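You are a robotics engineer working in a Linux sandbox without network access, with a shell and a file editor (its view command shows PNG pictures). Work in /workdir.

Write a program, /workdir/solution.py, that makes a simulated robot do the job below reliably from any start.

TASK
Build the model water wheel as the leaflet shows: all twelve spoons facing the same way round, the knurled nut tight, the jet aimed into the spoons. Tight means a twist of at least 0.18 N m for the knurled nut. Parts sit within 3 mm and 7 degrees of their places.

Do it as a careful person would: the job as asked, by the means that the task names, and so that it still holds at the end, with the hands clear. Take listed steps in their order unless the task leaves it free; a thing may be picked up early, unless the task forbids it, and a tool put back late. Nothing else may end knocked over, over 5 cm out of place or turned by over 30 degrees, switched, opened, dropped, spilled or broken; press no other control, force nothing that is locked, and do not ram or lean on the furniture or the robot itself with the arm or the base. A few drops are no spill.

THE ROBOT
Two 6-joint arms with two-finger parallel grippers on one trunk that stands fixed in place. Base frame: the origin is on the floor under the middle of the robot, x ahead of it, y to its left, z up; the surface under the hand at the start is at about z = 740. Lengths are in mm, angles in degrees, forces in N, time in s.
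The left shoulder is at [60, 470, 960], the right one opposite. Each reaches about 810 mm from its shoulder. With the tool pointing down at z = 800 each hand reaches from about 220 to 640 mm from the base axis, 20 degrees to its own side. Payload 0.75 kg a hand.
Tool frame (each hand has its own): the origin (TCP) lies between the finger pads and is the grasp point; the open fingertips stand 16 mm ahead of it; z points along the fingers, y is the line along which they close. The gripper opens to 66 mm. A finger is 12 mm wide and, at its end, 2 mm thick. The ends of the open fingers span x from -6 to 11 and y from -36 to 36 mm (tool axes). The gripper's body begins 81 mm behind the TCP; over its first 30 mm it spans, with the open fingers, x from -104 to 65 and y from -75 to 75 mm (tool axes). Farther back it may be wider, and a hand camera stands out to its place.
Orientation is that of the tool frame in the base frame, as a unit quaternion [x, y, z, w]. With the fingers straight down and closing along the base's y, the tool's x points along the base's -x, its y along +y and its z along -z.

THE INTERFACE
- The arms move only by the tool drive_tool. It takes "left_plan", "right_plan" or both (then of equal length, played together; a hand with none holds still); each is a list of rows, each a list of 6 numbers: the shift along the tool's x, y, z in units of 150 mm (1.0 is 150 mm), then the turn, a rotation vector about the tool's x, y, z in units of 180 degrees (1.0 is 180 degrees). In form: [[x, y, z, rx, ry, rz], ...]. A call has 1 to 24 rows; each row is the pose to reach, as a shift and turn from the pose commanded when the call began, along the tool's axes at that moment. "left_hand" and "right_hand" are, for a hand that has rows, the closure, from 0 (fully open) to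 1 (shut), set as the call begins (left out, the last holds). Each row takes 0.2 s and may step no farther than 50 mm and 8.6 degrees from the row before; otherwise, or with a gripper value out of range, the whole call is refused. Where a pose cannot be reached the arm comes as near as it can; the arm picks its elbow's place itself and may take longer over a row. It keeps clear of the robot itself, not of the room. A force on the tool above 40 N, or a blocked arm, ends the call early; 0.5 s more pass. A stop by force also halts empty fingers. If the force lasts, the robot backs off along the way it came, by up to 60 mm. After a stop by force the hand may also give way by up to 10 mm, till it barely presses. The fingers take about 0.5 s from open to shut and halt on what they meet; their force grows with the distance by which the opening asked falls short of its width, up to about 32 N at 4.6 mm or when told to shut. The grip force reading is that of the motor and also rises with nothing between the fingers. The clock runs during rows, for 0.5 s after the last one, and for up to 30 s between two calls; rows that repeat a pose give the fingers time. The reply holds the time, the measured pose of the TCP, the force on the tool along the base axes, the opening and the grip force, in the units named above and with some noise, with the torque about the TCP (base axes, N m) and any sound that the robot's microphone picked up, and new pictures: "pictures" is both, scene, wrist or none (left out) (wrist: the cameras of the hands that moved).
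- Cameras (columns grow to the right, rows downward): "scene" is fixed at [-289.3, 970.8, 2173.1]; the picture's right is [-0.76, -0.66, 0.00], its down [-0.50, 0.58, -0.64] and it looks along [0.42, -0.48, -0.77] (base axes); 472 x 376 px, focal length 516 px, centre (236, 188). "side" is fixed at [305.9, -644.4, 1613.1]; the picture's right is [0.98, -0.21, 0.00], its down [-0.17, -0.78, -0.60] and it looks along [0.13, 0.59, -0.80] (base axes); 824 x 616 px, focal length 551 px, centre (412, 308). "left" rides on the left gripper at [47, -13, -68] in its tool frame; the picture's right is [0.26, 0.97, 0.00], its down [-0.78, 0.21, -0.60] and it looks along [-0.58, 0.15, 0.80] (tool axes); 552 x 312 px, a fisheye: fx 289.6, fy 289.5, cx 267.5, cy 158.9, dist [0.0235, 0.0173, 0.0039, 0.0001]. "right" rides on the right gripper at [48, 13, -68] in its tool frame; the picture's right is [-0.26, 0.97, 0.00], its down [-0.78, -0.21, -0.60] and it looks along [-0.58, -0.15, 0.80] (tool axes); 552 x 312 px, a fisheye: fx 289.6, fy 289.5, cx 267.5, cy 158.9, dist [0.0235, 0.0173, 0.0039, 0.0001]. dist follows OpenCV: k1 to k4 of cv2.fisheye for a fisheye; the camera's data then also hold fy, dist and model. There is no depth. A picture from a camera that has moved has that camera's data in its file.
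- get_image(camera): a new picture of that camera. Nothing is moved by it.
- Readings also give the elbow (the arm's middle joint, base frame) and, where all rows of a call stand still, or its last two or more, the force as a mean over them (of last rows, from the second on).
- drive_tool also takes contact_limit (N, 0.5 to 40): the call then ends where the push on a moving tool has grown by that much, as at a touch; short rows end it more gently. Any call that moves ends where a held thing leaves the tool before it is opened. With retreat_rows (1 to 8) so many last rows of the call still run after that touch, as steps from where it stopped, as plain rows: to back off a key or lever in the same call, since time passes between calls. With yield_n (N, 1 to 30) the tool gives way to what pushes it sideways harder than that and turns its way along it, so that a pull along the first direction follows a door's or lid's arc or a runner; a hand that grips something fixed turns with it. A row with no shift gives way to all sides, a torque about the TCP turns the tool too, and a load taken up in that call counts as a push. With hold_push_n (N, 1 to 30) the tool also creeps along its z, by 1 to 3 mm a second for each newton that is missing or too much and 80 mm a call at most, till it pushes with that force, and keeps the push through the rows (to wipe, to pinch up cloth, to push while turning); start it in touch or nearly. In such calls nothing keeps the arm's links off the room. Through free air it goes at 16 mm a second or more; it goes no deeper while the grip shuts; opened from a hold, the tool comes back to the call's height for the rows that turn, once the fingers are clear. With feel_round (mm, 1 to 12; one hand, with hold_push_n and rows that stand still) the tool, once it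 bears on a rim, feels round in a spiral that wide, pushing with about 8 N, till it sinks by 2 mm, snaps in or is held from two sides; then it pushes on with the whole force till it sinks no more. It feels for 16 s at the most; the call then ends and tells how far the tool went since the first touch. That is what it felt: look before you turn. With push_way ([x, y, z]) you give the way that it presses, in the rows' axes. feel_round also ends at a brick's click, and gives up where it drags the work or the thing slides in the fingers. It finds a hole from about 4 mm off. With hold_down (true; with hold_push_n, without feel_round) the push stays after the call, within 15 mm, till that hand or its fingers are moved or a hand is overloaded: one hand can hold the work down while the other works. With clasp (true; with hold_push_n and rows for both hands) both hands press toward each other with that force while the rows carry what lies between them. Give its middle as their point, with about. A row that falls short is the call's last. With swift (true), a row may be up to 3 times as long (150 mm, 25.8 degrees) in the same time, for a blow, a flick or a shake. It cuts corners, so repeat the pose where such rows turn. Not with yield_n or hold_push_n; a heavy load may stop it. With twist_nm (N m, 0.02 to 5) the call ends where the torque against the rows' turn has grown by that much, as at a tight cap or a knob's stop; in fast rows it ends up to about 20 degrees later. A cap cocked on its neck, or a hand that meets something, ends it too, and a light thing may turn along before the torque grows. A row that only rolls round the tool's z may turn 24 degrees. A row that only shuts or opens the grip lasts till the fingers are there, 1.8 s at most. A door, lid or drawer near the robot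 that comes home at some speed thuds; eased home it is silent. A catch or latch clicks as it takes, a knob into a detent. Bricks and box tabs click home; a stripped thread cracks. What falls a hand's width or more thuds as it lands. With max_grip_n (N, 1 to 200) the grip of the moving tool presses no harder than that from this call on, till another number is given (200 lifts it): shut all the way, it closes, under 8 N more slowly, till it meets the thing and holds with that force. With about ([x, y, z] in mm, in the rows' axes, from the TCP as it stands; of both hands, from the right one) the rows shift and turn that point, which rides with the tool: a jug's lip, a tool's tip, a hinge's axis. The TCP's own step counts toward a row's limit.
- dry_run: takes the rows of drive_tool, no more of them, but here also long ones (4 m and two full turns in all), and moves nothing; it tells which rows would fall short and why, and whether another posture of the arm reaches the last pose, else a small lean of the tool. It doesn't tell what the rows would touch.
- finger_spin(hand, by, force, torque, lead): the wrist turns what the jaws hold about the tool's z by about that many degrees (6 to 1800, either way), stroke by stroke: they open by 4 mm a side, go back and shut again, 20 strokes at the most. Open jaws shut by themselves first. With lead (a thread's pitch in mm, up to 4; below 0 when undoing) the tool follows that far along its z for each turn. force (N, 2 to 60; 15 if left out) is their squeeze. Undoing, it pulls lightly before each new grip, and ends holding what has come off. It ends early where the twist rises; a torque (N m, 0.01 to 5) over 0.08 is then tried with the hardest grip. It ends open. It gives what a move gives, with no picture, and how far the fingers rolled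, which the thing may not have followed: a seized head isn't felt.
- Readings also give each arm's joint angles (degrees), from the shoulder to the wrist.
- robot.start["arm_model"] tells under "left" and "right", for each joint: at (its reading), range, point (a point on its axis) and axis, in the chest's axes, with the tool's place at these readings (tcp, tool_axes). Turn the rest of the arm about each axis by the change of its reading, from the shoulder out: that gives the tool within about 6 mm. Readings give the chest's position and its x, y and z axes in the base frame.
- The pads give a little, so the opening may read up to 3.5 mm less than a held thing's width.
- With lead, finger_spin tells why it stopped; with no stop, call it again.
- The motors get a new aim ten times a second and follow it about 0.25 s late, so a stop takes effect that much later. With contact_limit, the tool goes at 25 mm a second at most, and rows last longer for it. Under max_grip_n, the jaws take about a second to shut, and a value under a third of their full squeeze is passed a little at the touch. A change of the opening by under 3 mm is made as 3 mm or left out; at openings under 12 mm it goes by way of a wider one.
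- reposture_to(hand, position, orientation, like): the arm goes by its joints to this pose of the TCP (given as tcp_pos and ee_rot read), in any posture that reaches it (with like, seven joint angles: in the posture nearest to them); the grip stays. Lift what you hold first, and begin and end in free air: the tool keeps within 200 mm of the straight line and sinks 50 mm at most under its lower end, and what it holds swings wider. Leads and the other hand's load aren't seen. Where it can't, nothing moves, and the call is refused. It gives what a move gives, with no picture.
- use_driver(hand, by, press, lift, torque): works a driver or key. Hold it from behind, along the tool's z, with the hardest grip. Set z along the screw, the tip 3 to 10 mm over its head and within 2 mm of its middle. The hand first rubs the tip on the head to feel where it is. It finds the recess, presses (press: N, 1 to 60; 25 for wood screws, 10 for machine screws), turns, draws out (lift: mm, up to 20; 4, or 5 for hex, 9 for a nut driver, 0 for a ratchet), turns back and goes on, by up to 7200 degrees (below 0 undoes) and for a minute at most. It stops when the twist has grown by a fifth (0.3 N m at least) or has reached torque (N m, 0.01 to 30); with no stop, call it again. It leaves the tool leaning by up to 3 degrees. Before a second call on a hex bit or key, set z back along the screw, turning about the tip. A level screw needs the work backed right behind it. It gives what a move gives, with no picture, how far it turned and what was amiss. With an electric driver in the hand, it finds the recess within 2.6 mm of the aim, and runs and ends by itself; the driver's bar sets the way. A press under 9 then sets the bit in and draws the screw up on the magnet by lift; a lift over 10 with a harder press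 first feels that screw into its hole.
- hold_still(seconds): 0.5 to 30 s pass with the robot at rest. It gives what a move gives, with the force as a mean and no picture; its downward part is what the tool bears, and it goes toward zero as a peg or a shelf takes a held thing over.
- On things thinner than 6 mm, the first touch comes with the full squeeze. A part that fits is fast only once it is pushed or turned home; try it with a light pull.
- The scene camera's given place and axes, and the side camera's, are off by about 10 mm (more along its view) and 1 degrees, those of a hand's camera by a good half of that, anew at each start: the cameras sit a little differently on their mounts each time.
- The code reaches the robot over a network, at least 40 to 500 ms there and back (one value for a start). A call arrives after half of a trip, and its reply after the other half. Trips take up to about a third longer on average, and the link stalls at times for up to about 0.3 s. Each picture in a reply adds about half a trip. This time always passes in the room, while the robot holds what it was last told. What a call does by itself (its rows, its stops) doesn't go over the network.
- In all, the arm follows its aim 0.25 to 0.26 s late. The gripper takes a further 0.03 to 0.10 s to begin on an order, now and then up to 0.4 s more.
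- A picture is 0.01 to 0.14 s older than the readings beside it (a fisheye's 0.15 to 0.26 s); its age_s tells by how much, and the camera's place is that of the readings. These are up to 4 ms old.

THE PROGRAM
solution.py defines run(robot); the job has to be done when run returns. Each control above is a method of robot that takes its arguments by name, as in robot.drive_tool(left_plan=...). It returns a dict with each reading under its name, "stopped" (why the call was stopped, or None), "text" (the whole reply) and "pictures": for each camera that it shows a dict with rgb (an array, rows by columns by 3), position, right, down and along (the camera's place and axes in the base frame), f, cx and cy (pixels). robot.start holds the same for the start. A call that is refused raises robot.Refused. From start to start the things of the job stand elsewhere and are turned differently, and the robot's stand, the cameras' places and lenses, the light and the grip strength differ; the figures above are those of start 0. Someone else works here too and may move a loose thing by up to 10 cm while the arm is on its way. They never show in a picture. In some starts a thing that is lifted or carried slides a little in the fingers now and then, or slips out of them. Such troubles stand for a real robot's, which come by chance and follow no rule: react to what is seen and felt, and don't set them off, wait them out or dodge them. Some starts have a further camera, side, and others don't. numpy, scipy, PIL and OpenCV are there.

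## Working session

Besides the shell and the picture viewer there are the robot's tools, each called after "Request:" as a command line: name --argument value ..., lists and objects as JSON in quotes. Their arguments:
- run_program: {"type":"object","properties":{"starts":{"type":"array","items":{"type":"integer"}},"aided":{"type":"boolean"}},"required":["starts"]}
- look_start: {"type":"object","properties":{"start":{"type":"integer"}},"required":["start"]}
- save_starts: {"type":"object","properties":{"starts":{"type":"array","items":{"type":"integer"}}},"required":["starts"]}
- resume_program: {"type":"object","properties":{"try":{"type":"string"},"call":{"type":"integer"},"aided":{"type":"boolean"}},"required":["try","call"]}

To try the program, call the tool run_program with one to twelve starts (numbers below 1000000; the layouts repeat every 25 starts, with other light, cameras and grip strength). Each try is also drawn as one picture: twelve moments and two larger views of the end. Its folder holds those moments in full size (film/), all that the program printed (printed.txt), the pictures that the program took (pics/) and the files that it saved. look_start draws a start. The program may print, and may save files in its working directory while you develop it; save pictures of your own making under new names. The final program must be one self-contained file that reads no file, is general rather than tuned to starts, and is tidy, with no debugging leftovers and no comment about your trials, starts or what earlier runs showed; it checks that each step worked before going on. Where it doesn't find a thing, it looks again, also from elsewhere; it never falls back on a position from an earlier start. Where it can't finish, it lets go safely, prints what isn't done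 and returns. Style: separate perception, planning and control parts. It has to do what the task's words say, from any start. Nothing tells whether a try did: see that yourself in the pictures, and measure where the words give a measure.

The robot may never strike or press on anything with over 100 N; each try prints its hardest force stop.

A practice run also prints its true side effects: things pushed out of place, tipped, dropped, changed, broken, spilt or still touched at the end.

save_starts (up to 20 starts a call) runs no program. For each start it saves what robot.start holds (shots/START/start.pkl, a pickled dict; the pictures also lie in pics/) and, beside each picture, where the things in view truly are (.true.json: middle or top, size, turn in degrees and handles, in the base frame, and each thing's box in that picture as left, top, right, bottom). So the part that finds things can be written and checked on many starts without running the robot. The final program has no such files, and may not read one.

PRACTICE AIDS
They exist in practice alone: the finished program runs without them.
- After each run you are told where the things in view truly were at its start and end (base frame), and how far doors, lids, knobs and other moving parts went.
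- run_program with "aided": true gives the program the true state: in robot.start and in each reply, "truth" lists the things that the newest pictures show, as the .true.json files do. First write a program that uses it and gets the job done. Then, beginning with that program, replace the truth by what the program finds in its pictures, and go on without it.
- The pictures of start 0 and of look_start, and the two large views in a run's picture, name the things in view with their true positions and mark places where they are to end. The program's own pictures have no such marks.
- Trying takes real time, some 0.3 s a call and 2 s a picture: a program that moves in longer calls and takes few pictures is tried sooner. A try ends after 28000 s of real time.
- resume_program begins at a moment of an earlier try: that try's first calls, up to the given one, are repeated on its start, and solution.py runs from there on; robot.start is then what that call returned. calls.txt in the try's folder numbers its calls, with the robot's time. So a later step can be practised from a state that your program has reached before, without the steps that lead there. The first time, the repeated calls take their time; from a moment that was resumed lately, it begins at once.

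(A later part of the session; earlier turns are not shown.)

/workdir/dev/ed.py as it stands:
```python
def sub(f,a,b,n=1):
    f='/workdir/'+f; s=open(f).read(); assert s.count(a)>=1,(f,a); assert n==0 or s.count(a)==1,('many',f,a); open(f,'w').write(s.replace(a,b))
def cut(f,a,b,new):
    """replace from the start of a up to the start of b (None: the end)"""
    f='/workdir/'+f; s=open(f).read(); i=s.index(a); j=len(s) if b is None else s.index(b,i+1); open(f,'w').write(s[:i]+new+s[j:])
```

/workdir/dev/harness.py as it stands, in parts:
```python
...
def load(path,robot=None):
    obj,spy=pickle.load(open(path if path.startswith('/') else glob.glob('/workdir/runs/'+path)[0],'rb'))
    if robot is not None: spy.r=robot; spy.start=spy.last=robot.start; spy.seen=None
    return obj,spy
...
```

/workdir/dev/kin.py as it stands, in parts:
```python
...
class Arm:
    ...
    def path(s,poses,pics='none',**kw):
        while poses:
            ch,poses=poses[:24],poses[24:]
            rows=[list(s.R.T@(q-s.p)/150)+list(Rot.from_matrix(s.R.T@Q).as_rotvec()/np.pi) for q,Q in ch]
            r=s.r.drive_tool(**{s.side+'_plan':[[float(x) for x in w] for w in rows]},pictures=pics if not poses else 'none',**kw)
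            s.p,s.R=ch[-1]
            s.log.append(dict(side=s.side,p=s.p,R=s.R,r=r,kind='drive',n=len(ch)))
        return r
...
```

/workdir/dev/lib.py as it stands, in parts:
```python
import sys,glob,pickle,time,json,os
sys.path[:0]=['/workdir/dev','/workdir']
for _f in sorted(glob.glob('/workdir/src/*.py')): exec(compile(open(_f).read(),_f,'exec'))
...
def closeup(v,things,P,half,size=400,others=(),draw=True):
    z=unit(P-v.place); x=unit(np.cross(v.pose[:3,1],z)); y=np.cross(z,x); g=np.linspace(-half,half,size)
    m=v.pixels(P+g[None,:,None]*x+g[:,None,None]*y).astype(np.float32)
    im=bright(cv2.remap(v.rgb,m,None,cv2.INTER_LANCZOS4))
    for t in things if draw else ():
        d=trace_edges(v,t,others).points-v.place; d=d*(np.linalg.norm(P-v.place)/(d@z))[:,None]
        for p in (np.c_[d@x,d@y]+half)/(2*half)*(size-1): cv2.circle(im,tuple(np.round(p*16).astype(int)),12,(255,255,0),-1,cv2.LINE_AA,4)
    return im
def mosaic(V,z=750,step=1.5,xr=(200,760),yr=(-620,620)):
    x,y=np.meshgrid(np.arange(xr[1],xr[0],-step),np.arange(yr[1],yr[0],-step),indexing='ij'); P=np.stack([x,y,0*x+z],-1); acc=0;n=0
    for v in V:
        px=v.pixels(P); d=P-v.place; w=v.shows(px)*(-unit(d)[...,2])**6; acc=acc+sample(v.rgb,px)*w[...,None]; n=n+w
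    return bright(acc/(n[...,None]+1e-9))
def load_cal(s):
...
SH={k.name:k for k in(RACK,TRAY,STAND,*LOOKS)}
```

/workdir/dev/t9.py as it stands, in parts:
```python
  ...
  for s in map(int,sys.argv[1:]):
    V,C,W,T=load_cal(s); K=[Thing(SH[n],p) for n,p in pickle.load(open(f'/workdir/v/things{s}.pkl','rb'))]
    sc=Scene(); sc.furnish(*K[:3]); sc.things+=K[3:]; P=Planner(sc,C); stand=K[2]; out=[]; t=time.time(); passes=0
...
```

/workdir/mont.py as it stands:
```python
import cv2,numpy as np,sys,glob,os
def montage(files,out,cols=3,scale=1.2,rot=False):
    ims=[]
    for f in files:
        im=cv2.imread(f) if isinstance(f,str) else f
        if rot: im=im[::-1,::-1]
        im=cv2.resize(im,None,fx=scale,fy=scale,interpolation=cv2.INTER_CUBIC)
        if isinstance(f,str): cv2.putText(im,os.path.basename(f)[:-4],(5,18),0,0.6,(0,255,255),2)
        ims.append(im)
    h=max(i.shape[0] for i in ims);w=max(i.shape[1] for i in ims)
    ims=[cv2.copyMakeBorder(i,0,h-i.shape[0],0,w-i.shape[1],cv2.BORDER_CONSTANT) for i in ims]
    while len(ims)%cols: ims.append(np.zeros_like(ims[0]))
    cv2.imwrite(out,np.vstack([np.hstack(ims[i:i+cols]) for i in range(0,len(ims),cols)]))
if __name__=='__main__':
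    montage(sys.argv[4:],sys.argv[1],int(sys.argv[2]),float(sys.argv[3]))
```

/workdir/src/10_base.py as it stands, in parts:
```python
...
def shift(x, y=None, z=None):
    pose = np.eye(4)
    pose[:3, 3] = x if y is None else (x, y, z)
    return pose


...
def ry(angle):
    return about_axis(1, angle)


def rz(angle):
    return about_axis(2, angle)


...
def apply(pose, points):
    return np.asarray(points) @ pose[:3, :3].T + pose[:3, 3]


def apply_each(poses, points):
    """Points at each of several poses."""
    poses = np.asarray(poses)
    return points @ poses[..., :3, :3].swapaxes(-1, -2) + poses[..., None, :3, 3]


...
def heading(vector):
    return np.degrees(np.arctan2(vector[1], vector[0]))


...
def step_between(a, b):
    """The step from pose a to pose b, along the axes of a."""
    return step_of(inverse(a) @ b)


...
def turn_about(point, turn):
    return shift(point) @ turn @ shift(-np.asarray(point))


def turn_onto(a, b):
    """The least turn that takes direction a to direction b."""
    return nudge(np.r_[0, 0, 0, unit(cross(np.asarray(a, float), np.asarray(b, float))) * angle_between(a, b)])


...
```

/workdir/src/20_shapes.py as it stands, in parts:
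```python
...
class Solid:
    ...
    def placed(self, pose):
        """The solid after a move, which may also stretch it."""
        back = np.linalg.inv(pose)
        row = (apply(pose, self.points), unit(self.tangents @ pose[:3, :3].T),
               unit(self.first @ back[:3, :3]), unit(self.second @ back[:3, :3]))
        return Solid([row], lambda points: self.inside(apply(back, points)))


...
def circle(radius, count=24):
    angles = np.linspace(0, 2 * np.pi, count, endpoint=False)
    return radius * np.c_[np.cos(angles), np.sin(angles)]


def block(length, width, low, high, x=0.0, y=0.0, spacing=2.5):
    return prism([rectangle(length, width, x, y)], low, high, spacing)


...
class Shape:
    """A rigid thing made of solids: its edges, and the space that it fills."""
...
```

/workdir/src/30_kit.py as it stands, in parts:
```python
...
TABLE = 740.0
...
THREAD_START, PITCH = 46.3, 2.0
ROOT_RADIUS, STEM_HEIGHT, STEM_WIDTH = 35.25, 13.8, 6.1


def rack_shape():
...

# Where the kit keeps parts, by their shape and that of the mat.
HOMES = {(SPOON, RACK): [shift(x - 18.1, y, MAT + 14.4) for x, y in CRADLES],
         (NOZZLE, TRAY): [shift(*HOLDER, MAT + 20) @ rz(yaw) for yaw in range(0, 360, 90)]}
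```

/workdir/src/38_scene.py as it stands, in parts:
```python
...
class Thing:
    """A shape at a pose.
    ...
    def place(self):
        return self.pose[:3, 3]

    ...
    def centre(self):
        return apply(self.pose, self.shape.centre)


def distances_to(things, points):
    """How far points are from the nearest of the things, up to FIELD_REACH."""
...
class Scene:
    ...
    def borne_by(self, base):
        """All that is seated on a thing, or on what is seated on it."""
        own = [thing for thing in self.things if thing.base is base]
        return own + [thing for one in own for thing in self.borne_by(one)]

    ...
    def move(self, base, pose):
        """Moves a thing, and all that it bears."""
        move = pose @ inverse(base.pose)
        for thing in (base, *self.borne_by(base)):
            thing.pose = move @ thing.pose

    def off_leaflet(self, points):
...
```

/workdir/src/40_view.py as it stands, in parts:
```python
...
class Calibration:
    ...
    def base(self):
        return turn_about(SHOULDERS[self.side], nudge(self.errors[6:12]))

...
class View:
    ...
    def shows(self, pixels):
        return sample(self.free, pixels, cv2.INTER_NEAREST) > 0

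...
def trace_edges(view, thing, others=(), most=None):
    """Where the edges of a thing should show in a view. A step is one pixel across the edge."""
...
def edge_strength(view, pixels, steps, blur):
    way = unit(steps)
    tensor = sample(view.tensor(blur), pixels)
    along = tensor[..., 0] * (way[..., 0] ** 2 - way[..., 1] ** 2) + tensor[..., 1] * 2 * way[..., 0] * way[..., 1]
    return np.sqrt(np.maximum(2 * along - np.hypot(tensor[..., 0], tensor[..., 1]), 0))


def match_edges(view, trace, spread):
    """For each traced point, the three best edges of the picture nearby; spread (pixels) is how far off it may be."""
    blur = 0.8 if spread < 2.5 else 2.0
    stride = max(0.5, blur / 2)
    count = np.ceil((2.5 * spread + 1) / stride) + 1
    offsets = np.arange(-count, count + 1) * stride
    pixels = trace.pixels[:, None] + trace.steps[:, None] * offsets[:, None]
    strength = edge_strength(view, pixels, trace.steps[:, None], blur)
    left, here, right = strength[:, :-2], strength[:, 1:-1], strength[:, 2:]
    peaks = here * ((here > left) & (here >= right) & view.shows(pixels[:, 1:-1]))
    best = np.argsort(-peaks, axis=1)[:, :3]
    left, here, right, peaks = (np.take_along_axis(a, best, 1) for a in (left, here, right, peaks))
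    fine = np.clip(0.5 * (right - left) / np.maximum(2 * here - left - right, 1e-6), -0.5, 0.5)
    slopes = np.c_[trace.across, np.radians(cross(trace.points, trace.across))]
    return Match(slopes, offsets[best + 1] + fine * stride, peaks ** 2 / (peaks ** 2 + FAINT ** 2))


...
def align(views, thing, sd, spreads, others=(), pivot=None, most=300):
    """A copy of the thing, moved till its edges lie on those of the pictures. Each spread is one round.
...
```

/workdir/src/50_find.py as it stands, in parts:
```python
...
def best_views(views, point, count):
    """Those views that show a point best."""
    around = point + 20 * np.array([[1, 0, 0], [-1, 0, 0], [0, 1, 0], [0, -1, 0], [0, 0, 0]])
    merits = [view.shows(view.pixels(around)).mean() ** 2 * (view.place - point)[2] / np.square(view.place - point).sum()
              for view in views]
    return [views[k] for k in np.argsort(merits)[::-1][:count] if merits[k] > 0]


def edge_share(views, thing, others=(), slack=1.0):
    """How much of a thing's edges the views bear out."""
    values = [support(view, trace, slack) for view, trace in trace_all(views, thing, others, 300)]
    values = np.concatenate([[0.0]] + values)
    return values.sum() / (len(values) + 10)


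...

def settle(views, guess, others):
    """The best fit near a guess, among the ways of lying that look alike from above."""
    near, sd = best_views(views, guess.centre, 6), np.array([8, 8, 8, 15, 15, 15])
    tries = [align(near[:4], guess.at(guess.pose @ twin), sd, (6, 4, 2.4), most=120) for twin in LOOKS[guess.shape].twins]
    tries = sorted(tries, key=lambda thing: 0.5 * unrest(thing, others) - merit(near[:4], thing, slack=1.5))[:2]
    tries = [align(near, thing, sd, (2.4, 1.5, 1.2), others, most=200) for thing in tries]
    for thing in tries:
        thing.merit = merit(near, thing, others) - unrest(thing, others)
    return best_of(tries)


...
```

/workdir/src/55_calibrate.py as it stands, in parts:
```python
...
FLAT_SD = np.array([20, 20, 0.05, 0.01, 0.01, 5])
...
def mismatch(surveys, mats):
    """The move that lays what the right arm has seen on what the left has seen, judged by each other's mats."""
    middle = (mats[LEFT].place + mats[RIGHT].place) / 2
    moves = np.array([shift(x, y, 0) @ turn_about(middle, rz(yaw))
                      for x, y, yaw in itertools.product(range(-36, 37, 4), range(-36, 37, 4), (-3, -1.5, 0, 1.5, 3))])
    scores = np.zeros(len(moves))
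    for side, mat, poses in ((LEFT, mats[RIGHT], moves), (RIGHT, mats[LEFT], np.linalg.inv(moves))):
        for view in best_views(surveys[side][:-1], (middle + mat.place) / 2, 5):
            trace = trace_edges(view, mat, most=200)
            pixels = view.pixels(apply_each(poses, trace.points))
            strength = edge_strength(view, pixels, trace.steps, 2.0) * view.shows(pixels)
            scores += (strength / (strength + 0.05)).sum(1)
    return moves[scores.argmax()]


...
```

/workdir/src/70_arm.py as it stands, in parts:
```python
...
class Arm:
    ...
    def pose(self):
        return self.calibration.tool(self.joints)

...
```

View /workdir/v/a.png

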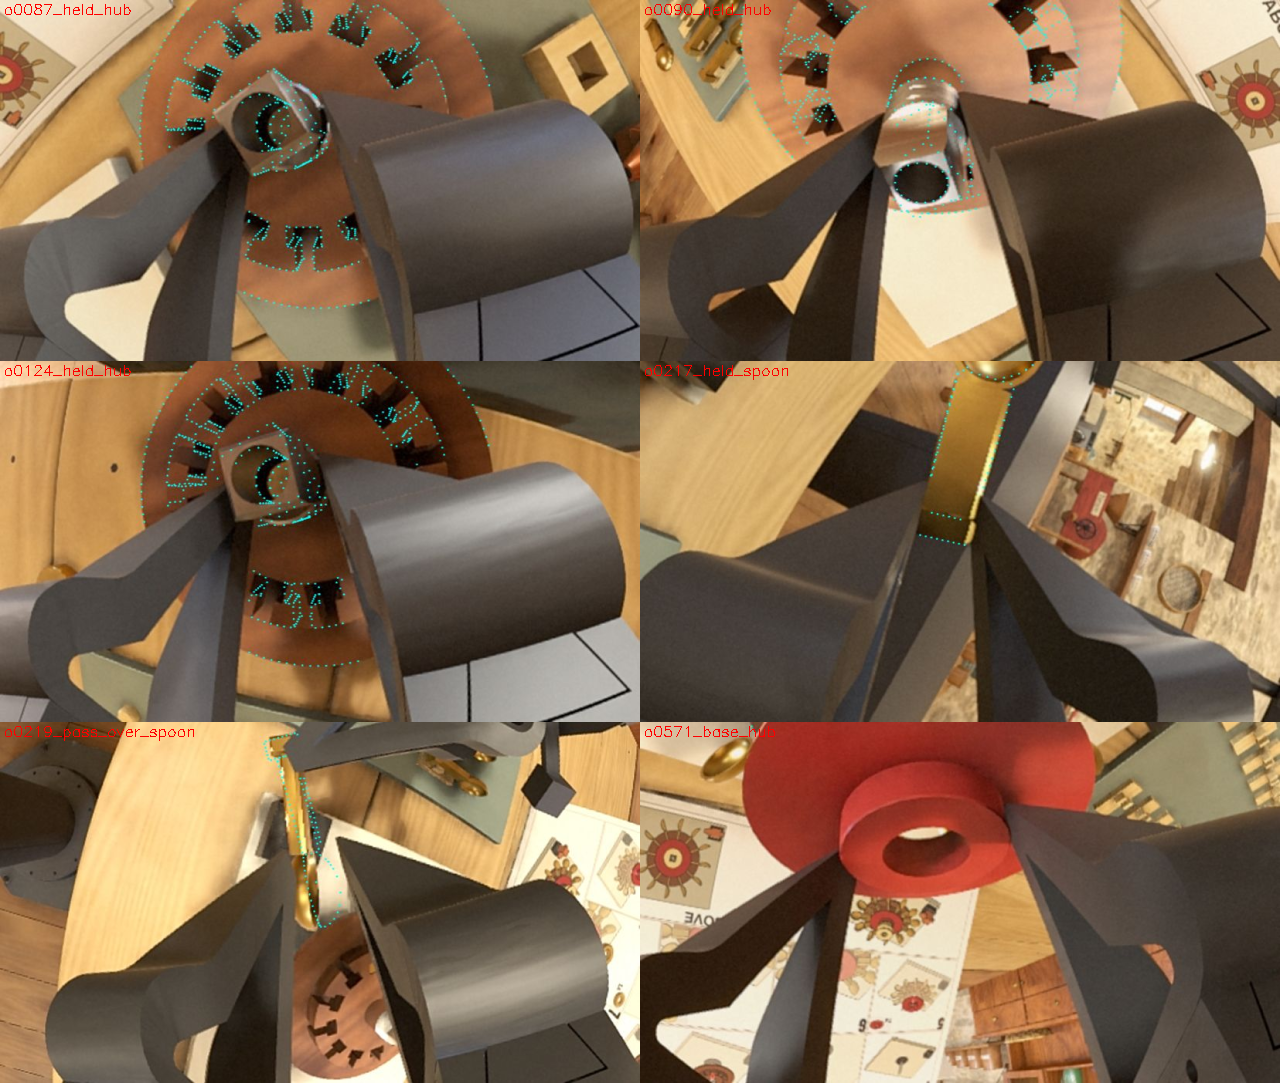

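```bash
cd /workdir; export OMP_NUM_THREADS=1 OPENBLAS_NUM_THREADS=1; cat > dev/t13.py <<'E'
from lib import *
cases=[(1,546,223),(1,397,399),(3,390,402),(5,392,113),(5,287,261),(7,377,393),(8,246,207),(9,514,398),(14,287,312),(17,464,456),(19,347,303),(21,323,67),(22,632,355),(23,233,439),(24,251,324),(2,505,397),(18,340,307),(4,234,272)]
ims=[]
for s,x,y in cases:
    V,C,W,T=load_cal(s); K=[Thing(SH[n],p) for n,p in pickle.load(open(f'/workdir/v/things{s}.pkl','rb'))]
    p=min((k for k in K if k.shape is SPOON),key=lambda k:np.linalg.norm(k.centre[:2]-[x,y]))
    v=best_views([v for v in V if v.calibration.side=='left'],p.centre,1)[0]
    im=closeup(v,[p],p.centre,60,250); cv2.putText(im,f'{s}',(3,14),0,.5,(0,0,255),1); ims.append(im)
    sk=apply(p.pose,SPOON.skin); st=apply(p.pose,[[4,0,0],[40,0,0]])
    print(s,p.centre.round(),'yaw',round(heading(p.pose[:2,0])),'up in spoon',p.pose[2,:3].round(2),'low',(sk[:,2].min()-740).round(1),'stem z',(st[:,2]-740).round(1),'near',sorted([(round(float(distances_to([k],sk).min()),1),k.shape.name) for k in K if k is not p])[:2])
cv2.imwrite('/workdir/v/a.png',np.vstack([np.hstack(ims[k:k+6]) for k in range(0,len(ims),6)]))
E
python3 dev/t13.py
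```

```text
1 [546. 223. 757.] yaw 1 up in spoon [ 0.   -0.9   0.44] low 9.2 stem z [17.6 17.7] near [(-1.3, 'rack'), (15.0, 'cover')]
1 [397. 399. 749.] yaw -177 up in spoon [ 0.01 -0.51  0.86] low -1.4 stem z [8.9 9.3] near [(1.9, 'rack'), (9.5, 'spoon')]
3 [390. 402. 745.] yaw 171 up in spoon [-0.   -0.99 -0.14] low -1.9 stem z [5.  4.9] near [(-0.2, 'rack'), (9.9, 'spoon')]
5 [392. 113. 751.] yaw -150 up in spoon [-0.18 -0.85 -0.49] low -1.0 stem z [17.4 10.8] near [(-2.0, 'rack'), (0.4, 'stand')]
5 [287. 261. 750.] yaw -74 up in spoon [ 0.01 -0.47  0.88] low -0.9 stem z [ 9.5 10. ] near [(2.0, 'rack'), (15.0, 'cover')]
7 [377. 393. 745.] yaw 171 up in spoon [ 0.01 -1.   -0.04] low -1.4 stem z [5.  5.4] near [(-0.2, 'rack'), (15.0, 'cover')]
8 [246. 207. 746.] yaw -96 up in spoon [ 0.01 -0.99 -0.13] low -1.2 stem z [5.6 5.9] near [(0.4, 'rack'), (15.0, 'cover')]
9 [514. 398. 748.] yaw 6 up in spoon [0.05 0.98 0.18] low -1.1 stem z [6.2 7.9] near [(-0.3, 'rack'), (15.0, 'cover')]
14 [287. 312. 745.] yaw 90 up in spoon [ 0.02 -1.    0.01] low -1.3 stem z [4.8 5.6] near [(-0.0, 'rack'), (15.0, 'cover')]
17 [464. 456. 746.] yaw 1 up in spoon [ 0.04 -1.    0.08] low -1.7 stem z [5.  6.3] near [(-0.4, 'rack'), (15.0, 'cover')]
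19 [347. 303. 746.] yaw 95 up in spoon [-0.01 -1.    0.  ] low 0.1 stem z [6.3 5.9] near [(-0.0, 'rack'), (15.0, 'cover')]
21 [323.  67. 746.] yaw -175 up in spoon [ 0.01 -1.    0.  ] low -0.7 stem z [5.3 5.9] near [(2.7, 'rack'), (15.0, 'cover')]
22 [632. 355. 746.] yaw 6 up in spoon [ 0.02 -1.    0.09] low -1.2 stem z [5.5 6.2] near [(0.4, 'rack'), (15.0, 'cover')]
23 [233. 439. 746.] yaw -68 up in spoon [-0.03  1.   -0.  ] low 0.4 stem z [6.5 5.4] near [(1.5, 'rack'), (4.7, 'spoon')]
24 [251. 324. 750.] yaw -90 up in spoon [-0.01 -0.51  0.86] low -0.9 stem z [10.5 10.1] near [(1.4, 'rack'), (15.0, 'cover')]
2 [502. 396. 750.] yaw -180 up in spoon [ 0.02 -0.6   0.8 ] low 0.3 stem z [ 9.4 10.3] near [(0.8, 'rack'), (15.0, 'cover')]
18 [337. 304. 744.] yaw -90 up in spoon [-0.03  1.   -0.02] low -1.1 stem z [5.2 4.2] near [(2.0, 'rack'), (15.0, 'cover')]
4 [228. 270. 744.] yaw -92 up in spoon [-0.04  1.    0.03] low -1.0 stem z [5.2 4. ] near [(6.4, 'rack'), (15.0, 'cover')]
```

View /workdir/v/a.png

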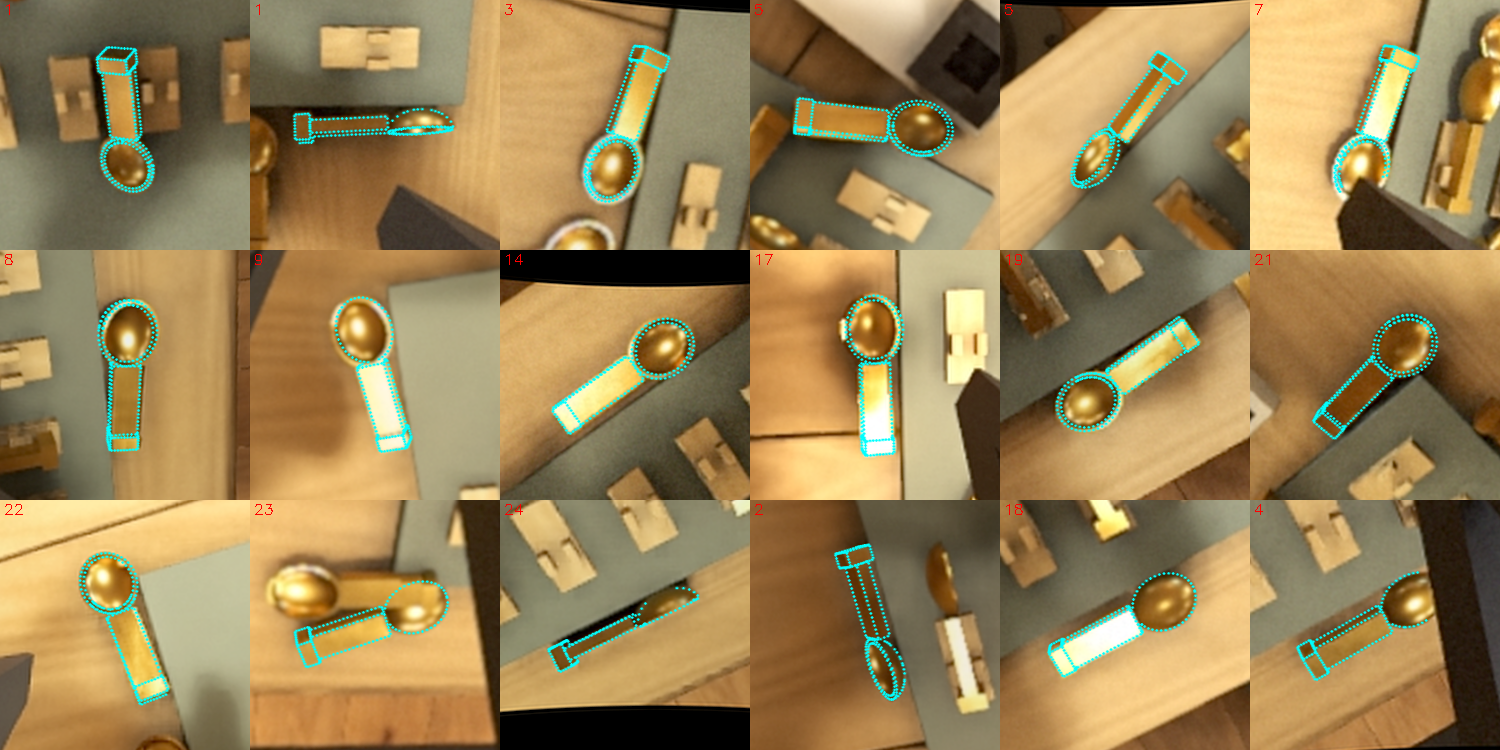

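```bash
cd /workdir; export OMP_NUM_THREADS=1 OPENBLAS_NUM_THREADS=1; python3 - <<'E'
import sys; sys.path[:0]=['/workdir/dev']
from ed import *
sub('src/38_scene.py','''        for thing in (base, *self.borne_by(base)):
            thing.pose = move @ thing.pose
''','''        for thing in self.borne_by(base):
            thing.pose = move @ thing.pose
        base.pose = pose
''')
from lib import *
for s in range(25):
    K=[Thing(SH[n],p) for n,p in pickle.load(open(f'/workdir/v/things{s}.pkl','rb'))]
    m=(K[0].place+K[1].place)[:2]/2; g=lambda sh:[k for k in K if k.shape is sh]
    nz=g(NOZZLE); d=lambda k:f'{k.centre.round().astype(int)} up{k.pose[2,:3].round(1)}'
    print(s,'mid',m.round().astype(int),'yaw',round(heading(K[0].place-K[1].place)-90),'st',(K[2].place[:2]-m).round().astype(int),round(heading(K[2].pose[:2,0])),'sock',apply(K[2].pose,[*SOCKET,0])[:2].round().astype(int),'noz',d(nz[0]) if nz else '', 'pul',g(PULLEY)[0].centre.round().astype(int), g(PULLEY)[0].pose[2,2].round(1),'cov',g(COVER)[0].pose[2,2].round(1))
E
ls shots/16/pics shots/16; python3 - <<'E'
import cv2,glob,numpy as np
ims=[]
for s in (1,8,15,16,22,23):
    f=glob.glob(f'/workdir/shots/{s}/pics/*scene.png')[0]; im=cv2.imread(f); cv2.putText(im,str(s),(3,14),0,.5,(0,0,255),1); ims.append(cv2.resize(im,(472,376)))
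cv2.imwrite('/workdir/v/a.png',np.vstack([np.hstack(ims[:3]),np.hstack(ims[3:])]))
E
```

```text
0 mid [502  22] yaw 0 st [ 13 -11] 0 sock [421 115] noz [ 575 -381  769] up[-0.7 -0.   0.7] pul [ 659 -356  757] 1.0 cov 1.0
1 mid [505 -40] yaw 0 st [15 17] 180 sock [ 613 -127] noz [ 460 -487  764] up[-0. -0.  1.] pul [ 650 -411  760] 1.0 cov 1.0
2 mid [446 -36] yaw -1 st [15 -7] 0 sock [368  61] noz [ 450 -476  764] up[-0.  0.  1.] pul [ 613 -406  755] 1.0 cov 1.0
3 mid [450 -34] yaw -2 st [44 -1] -1 sock [403  71] noz [ 593 -503  765] up[-0.  0.  1.] pul [ 702 -379  749] 1.0 cov 1.0
4 mid [392 -88] yaw -1 st [-13 -19] 0 sock [287  -2] noz [ 459 -512  775] up[-0. -0.  1.] pul [ 665 -418  750] 1.0 cov 1.0
5 mid [455 -43] yaw 1 st [16  0] 0 sock [377  62] noz [ 499 -496  764] up[-0.  0.  1.] pul [ 601 -429  760] 1.0 cov 1.0
6 mid [502  11] yaw 0 st [20 -7] -8 sock [445 120] noz [ 472 -391  774] up[-0. -0.  1.] pul [ 714 -337  750] 1.0 cov 1.0
7 mid [461 -51] yaw -1 st [13 -8] 2 sock [376  42] noz [ 444 -508  764] up[-0. -0.  1.] pul [ 670 -451  750] 1.0 cov 1.0
8 mid [408 -91] yaw 0 st [10  4] -6 sock [336  26] noz [ 392 -472  775] up[ 0. -0.  1.] pul [ 683 -339  749] 1.0 cov 1.0
9 mid [405 -43] yaw 0 st [ 4 -9] 7 sock [303  40] noz [ 366 -543  753] up[ 0. -1.  0.] pul [ 682 -349  750] 1.0 cov 1.0
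10 mid [453 -91] yaw 0 st [11 -4] 0 sock [369   8] noz  pul [ 730 -479  749] 1.0 cov 1.0
11 mid [505  20] yaw 0 st [ 22 -16] 0 sock [434 109] noz [ 528 -420  764] up[ 0. -0.  1.] pul [ 652 -375  760] 1.0 cov 1.0
12 mid [405  10] yaw 0 st [15 -5] 8 sock [313  96] noz [ 462 -435  757] up[-0.   1.  -0.1] pul [ 649 -353  750] 1.0 cov 1.0
13 mid [502   6] yaw -1 st [7 7] -5 sock [425 125] noz [ 551 -481  753] up[-0. -1.  0.] pul [ 661 -394  756] 1.0 cov 1.0
14 mid [444 -32] yaw -1 st [18  9] 1 sock [368  81] noz [ 564 -463  764] up[-0. -0.  1.] pul [ 726 -348  749] 1.0 cov 1.0
15 mid [456 -44] yaw 0 st [17 -5] -1 sock [382  57] noz [ 363 -493  764] up[ 0. -0.  1.] pul [ 726 -342  749] 1.0 cov 1.0
16 mid [449 -50] yaw -1 st [ 19 -30] -89 sock [571  14] noz [ 417 -497  756] up[-0.  -1.  -0.1] pul [ 591 -441  760] 1.0 cov 1.0
17 mid [451  20] yaw -1 st [17 -8] 0 sock [374 116] noz [ 426 -388  774] up[-0. -0.  1.] pul [ 634 -373  749] 1.0 cov 1.0
18 mid [501   5] yaw 0 st [ 10 -16] 1 sock [416  92] noz [ 522 -378  776] up[ 0. -0.  1.] pul [ 732 -350  750] 1.0 cov 1.0
19 mid [508 -41] yaw 0 st [1 4] 9 sock [401  52] noz [ 371 -395  774] up[ 0. -0.  1.] pul [ 614 -433  760] 1.0 cov 1.0
20 mid [452   9] yaw 0 st [  7 -13] -3 sock [371 106] noz [ 417 -441  765] up[-0.  0.  1.] pul [ 699 -346  750] 1.0 cov 1.0
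21 mid [457 -89] yaw 0 st [35  9] 1 sock [397  22] noz [ 320 -512  776] up[ 0. -0.  1.] pul [ 726 -401  750] 1.0 cov 1.0
22 mid [505 -88] yaw 0 st [ 19 -26] -90 sock [628 -21] noz [ 457 -512  774] up[ 0. -0.  1.] pul [ 717 -384  749] 1.0 cov 1.0
23 mid [402   5] yaw 0 st [  8 -15] 94 sock [ 312 -110] noz [ 269 -407  772] up[0. 0. 1.] pul [ 548 -403  760] 1.0 cov 1.0
24 mid [409  10] yaw 0 st [5 8] -6 sock [332 132] noz [ 406 -449  753] up[-0.  1.  0.] pul [ 674 -326  750] 1.0 cov 1.0
shots/16:
pics
start.pkl

shots/16/pics:
000_left.json
000_left.png
000_left.true.json
000_right.json
000_right.png
000_right.true.json
000_scene.json
000_scene.png
000_scene.true.json
000_side.json
000_side.png
000_side.true.json
```

View /workdir/v/a.png

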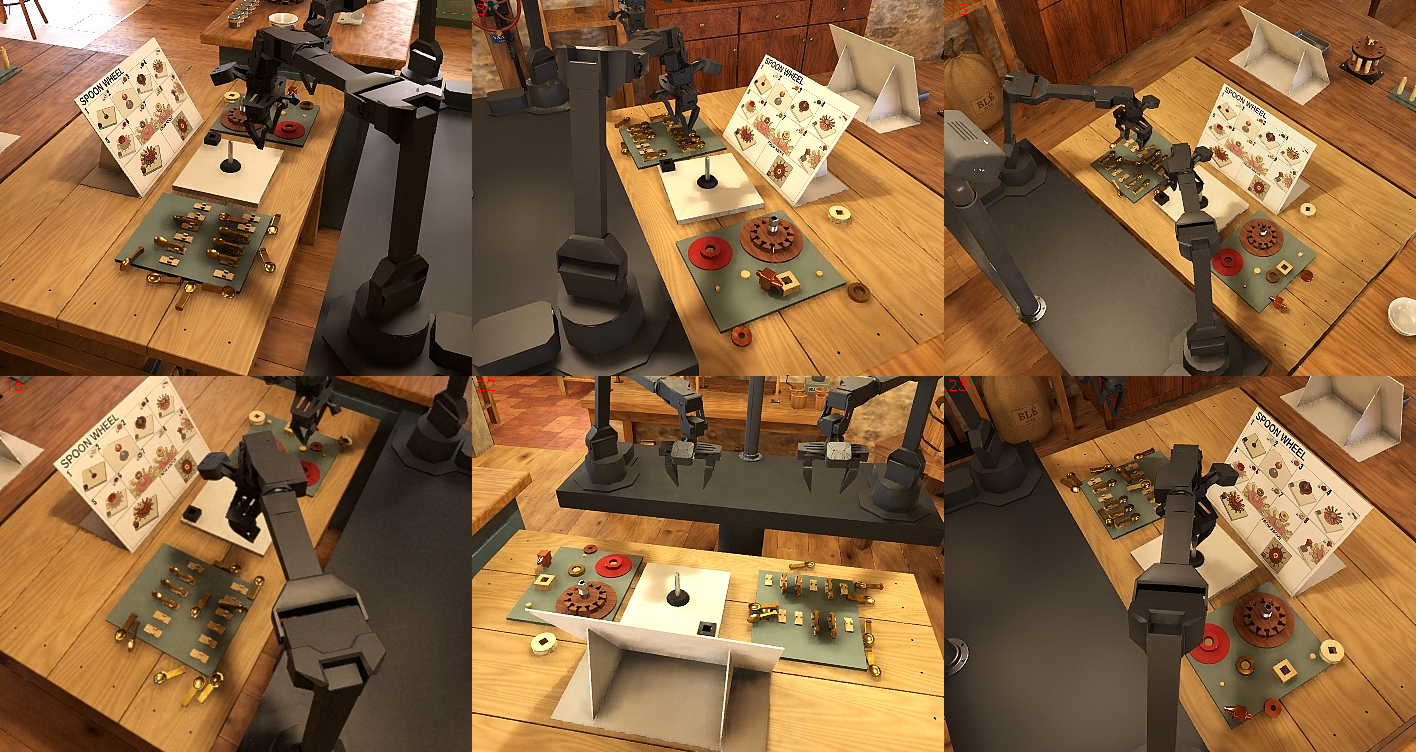

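```bash
cd /workdir; export OMP_NUM_THREADS=1 OPENBLAS_NUM_THREADS=1; cat > dev/t14.py <<'E'
from lib import *
ims=[]
for s in range(25):
    V,C,W,T=load_cal(s); m=(W[0].place+W[1].place)[:2]/2
    im=mosaic(V,740,1.5,(m[0]+130,m[0]+300),(m[1]-330,m[1]+330))[:112,:440].copy()
    for y in (-265,-200,0,200,265): cv2.line(im,(int((330-y)/1.5),95),(int((330-y)/1.5),112),(255,0,0),1)
    cv2.line(im,(0,int(130/1.5)),(440,int(130/1.5)),(255,255,0),1)
    cv2.putText(im,str(s),(3,14),0,.5,(0,0,255),1); ims.append(im)
ims+=[0*ims[0]]*2
cv2.imwrite('/workdir/v/a.png',np.vstack([np.hstack(ims[k:k+3]) for k in range(0,len(ims),3)]))
E
python3 dev/t14.py
```

```text
(no output)
```

View /workdir/v/a.png

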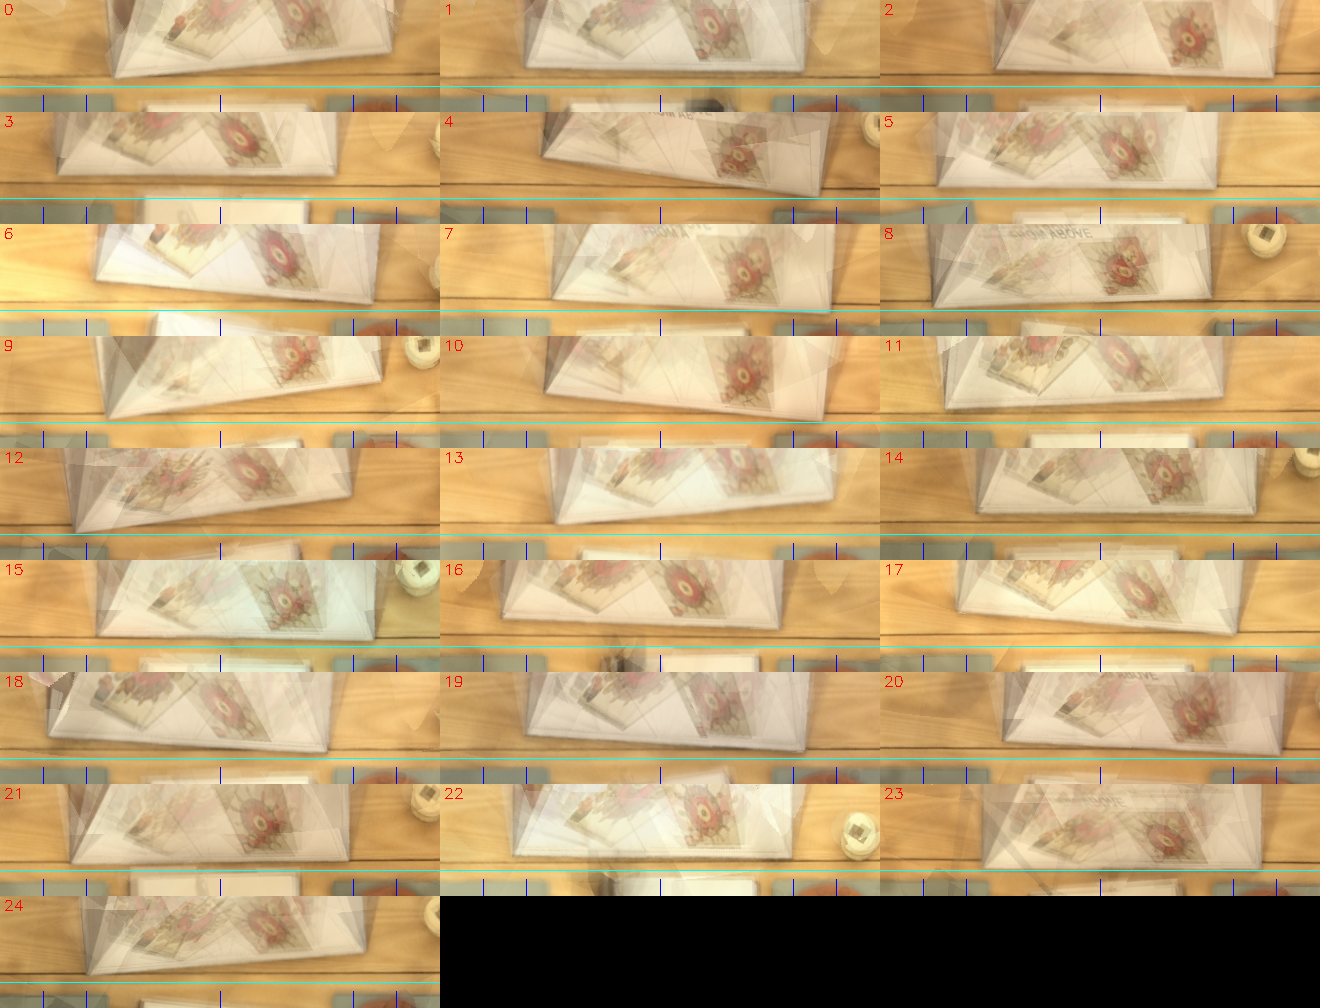

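```bash
cd /workdir; export OMP_NUM_THREADS=1 OPENBLAS_NUM_THREADS=1; python3 - <<'E'
import sys; sys.path[:0]=['/workdir/dev']
from ed import *
sub('src/30_kit.py','''ROOT_RADIUS, STEM_HEIGHT, STEM_WIDTH = 35.25, 13.8, 6.1
''','''ROOT_RADIUS, STEM_HEIGHT, STEM_WIDTH = 35.25, 13.8, 6.1
LEAFLET_WIDTH, LEAFLET_HEIGHT, LEAFLET_LEAN = 420.0, 297.0, 30.0
''')
sub('src/30_kit.py','''
# Where the kit keeps''','''LEAFLET = Shape('leaflet', [block(2, LEAFLET_WIDTH, 0, LEAFLET_HEIGHT, 1, spacing=8).placed(ry(LEAFLET_LEAN))], 5.0)

# Where the kit keeps''')
sub('src/55_calibrate.py','''    scores = np.zeros(len(moves))
    for side, mat, poses in ((LEFT, mats[RIGHT], moves), (RIGHT, mats[LEFT], np.linalg.inv(moves))):
        for view in best_views(surveys[side][:-1], (middle + mat.place) / 2, 5):
            trace = trace_edges(view, mat, most=200)
            pixels = view.pixels(apply_each(poses, trace.points))
            strength = edge_strength(view, pixels, trace.steps, 2.0) * view.shows(pixels)
            scores += (strength / (strength + 0.05)).sum(1)
    return''','''    scores = sum(edge_scores(best_views(surveys[side][:-1], (middle + mat.place) / 2, 5), mat, poses)
                 for side, mat, poses in ((LEFT, mats[RIGHT], moves), (RIGHT, mats[LEFT], np.linalg.inv(moves))))
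    return''')
sub('src/55_calibrate.py','''    moves = np.array([shift(x, y, 0) @ turn_about(middle, rz(yaw))
                      for x, y, yaw in itertools.product(range(-36, 37, 4), range(-36, 37, 4), (-3, -1.5, 0, 1.5, 3))])
''','''    moves = level_moves(middle, range(-36, 37, 4), range(-36, 37, 4), (-3, -1.5, 0, 1.5, 3))
''')
sub('src/10_base.py','''def turn_onto(a, b):''','''def level_moves(point, xs, ys, yaws):
    """All moves in the plane by these shifts, and by these turns about a point."""
    turns = [turn_about(point, rz(yaw)) for yaw in yaws]
    return np.array([shift(x, y, 0) @ turn for x, y, turn in itertools.product(xs, ys, turns)])


def turn_onto(a, b):''')
sub('src/40_view.py','''def match_edges(view''','''def edge_scores(views, thing, moves):
    """How well a thing's edges lie on those of the views, roughly, after each of some small moves."""
    scores = np.zeros(len(moves))
    for view in views:
        trace = trace_edges(view, thing, most=200)
        for part in np.array_split(np.arange(len(moves)), len(moves) // 1000 + 1):
            pixels = view.pixels(apply_each(moves[part], trace.points))
            strength = edge_strength(view, pixels, trace.steps, 2.0) * view.shows(pixels)
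            scores[part] += (strength / (strength + 0.05)).sum(1)
    return scores


def match_edges(view''')
sub('src/50_find.py','''def settle(views''','''def find_leaflet(views, middle):
    """The leaflet, which leans behind the point between the mats."""
    guess = Thing(LEAFLET, shift(middle[0] + 195, middle[1], TABLE))
    near = [view for y in (-200, 0, 200) for view in best_views(views, guess.place + [0, y, 20], 4)]
    moves = level_moves(guess.place, range(-36, 37, 6), range(-72, 73, 6), range(-12, 13, 2))
    pose = moves[edge_scores(near, guess, moves).argmax()] @ guess.pose
    return align(near, guess.at(pose), FLAT_SD, (5, 3, 2), pivot=pose)


def settle(views''')
E
cat > dev/t15.py <<'E'
from lib import *
ims=[]
for s in range(25):
    V,C,W,T=load_cal(s); m=(W[0].place+W[1].place)[:2]/2; t=time.time()
    L=find_leaflet(V,m); near=[v for y in (-200,0,200) for v in best_views(V,L.place+[0,y,20],4)]
    F=align(near,L,np.array([5,5,3,.1,5,2]),(4,3,2),pivot=L.pose)
    print(s,(L.place[:2]-m).round(),round(heading(L.pose[:2,0]),1),round(edge_share(near,L,slack=2.),2),step_between(L.pose,F.pose).round(1),f'{time.time()-t:.1f}')
    pickle.dump(L.pose,open(f'/workdir/v/leaf{s}.pkl','wb'))
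    im=mosaic(V,740,1.5,(m[0]+130,m[0]+300),(m[1]-330,m[1]+330))[:112,:440].copy()
    for p in apply(L.pose,[[0,-210,0],[0,210,0]]): cv2.circle(im,(int((330+m[1]-p[1])/1.5),int((m[0]+300-p[0])/1.5)),3,(255,0,0),1)
    cv2.putText(im,str(s),(3,14),0,.5,(0,0,255),1); ims.append(im)
ims+=[0*ims[0]]*2
cv2.imwrite('/workdir/v/a.png',np.vstack([np.hstack(ims[k:k+3]) for k in range(0,len(ims),3)]))
E
python3 dev/t15.py
```

```text
0 [201. -49.] 5.4 0.82 [-2.8  1.4  3.3 -0.  -0.8  0. ] 0.5
1 [195.  -7.] -1.1 0.8 [-3.3  1.4  3.8  0.  -0.8  0.3] 0.5
2 [188. -50.] -0.8 0.81 [-0.6  0.3  3.  -0.  -0.8 -0.7] 0.5
3 [205.  37.] -0.2 0.83 [-2.1 -0.1  3.7  0.  -0.6  0.1] 0.5
4 [201. -29.] -7.9 0.82 [-0.4  0.1  3.9 -0.   0.1 -0.1] 0.4
5 [186.  36.] -0.5 0.78 [-1.9  0.   3.9  0.  -0.7  0. ] 0.4
6 [196. -20.] -5.2 0.79 [-2.5 -0.1  3.7 -0.  -0.7  0. ] 0.4
7 [176. -47.] -2.8 0.79 [-2.   1.4  4.  -0.1 -0.6 -0.2] 0.4
8 [181.  42.] 1.9 0.76 [-1.   0.6  3.7 -0.  -0.4  0.1] 0.5
9 [204. -38.] 8.4 0.75 [-2.5  2.8  5.  -0.  -0.4 -0.6] 0.4
10 [193. -35.] -5.7 0.81 [-2.   0.9  3.7 -0.  -0.5  0.1] 0.4
11 [198.  25.] 2.5 0.8 [-3.2 -0.8  4.5  0.  -0.1 -0.2] 0.5
12 [200.  11.] 7.9 0.81 [-1.1  0.4  2.8 -0.  -0.5 -0.4] 0.5
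13 [203. -52.] 5.2 0.8 [-3.3  2.   3.9 -0.  -0.8 -0.1] 0.5
14 [203. -25.] -0.2 0.78 [-2.9  1.6  3.6 -0.  -0.7 -0. ] 0.4
15 [182. -23.] -0.1 0.76 [-1.9  1.2  4.6  0.  -0.6 -0.7] 0.5
16 [205.  31.] -2.3 0.81 [-2.4 -0.2  3.4 -0.  -0.8  0.1] 0.5
17 [205.   6.] -4.7 0.81 [-1.9 -0.5  3.9  0.   0.2  0.2] 0.4
18 [190.  51.] -3.6 0.82 [-2.7 -1.4  3.8  0.  -0.6  0.2] 0.5
19 [193.  -7.] -3.3 0.81 [-2.4  0.7  3.1  0.  -1.5 -0.1] 0.4
20 [185. -62.] -1.4 0.78 [-1.   0.7  4.3  0.  -0.7 -1.2] 0.5
21 [182.  15.] 0.9 0.81 [-1.4  1.2  3.9  0.  -0.7 -0.2] 0.4
22 [187.  12.] 0.6 0.79 [-1.1  0.8  4.4  0.  -0.8 -1.2] 0.4
23 [171. -31.] 0.3 0.67 [-0.2  0.2  4.1 -0.  -0.9 -0.6] 0.5
24 [198.  -9.] 5.2 0.8 [-1.1  0.3  3.7  0.  -0.1 -0.4] 0.4
```

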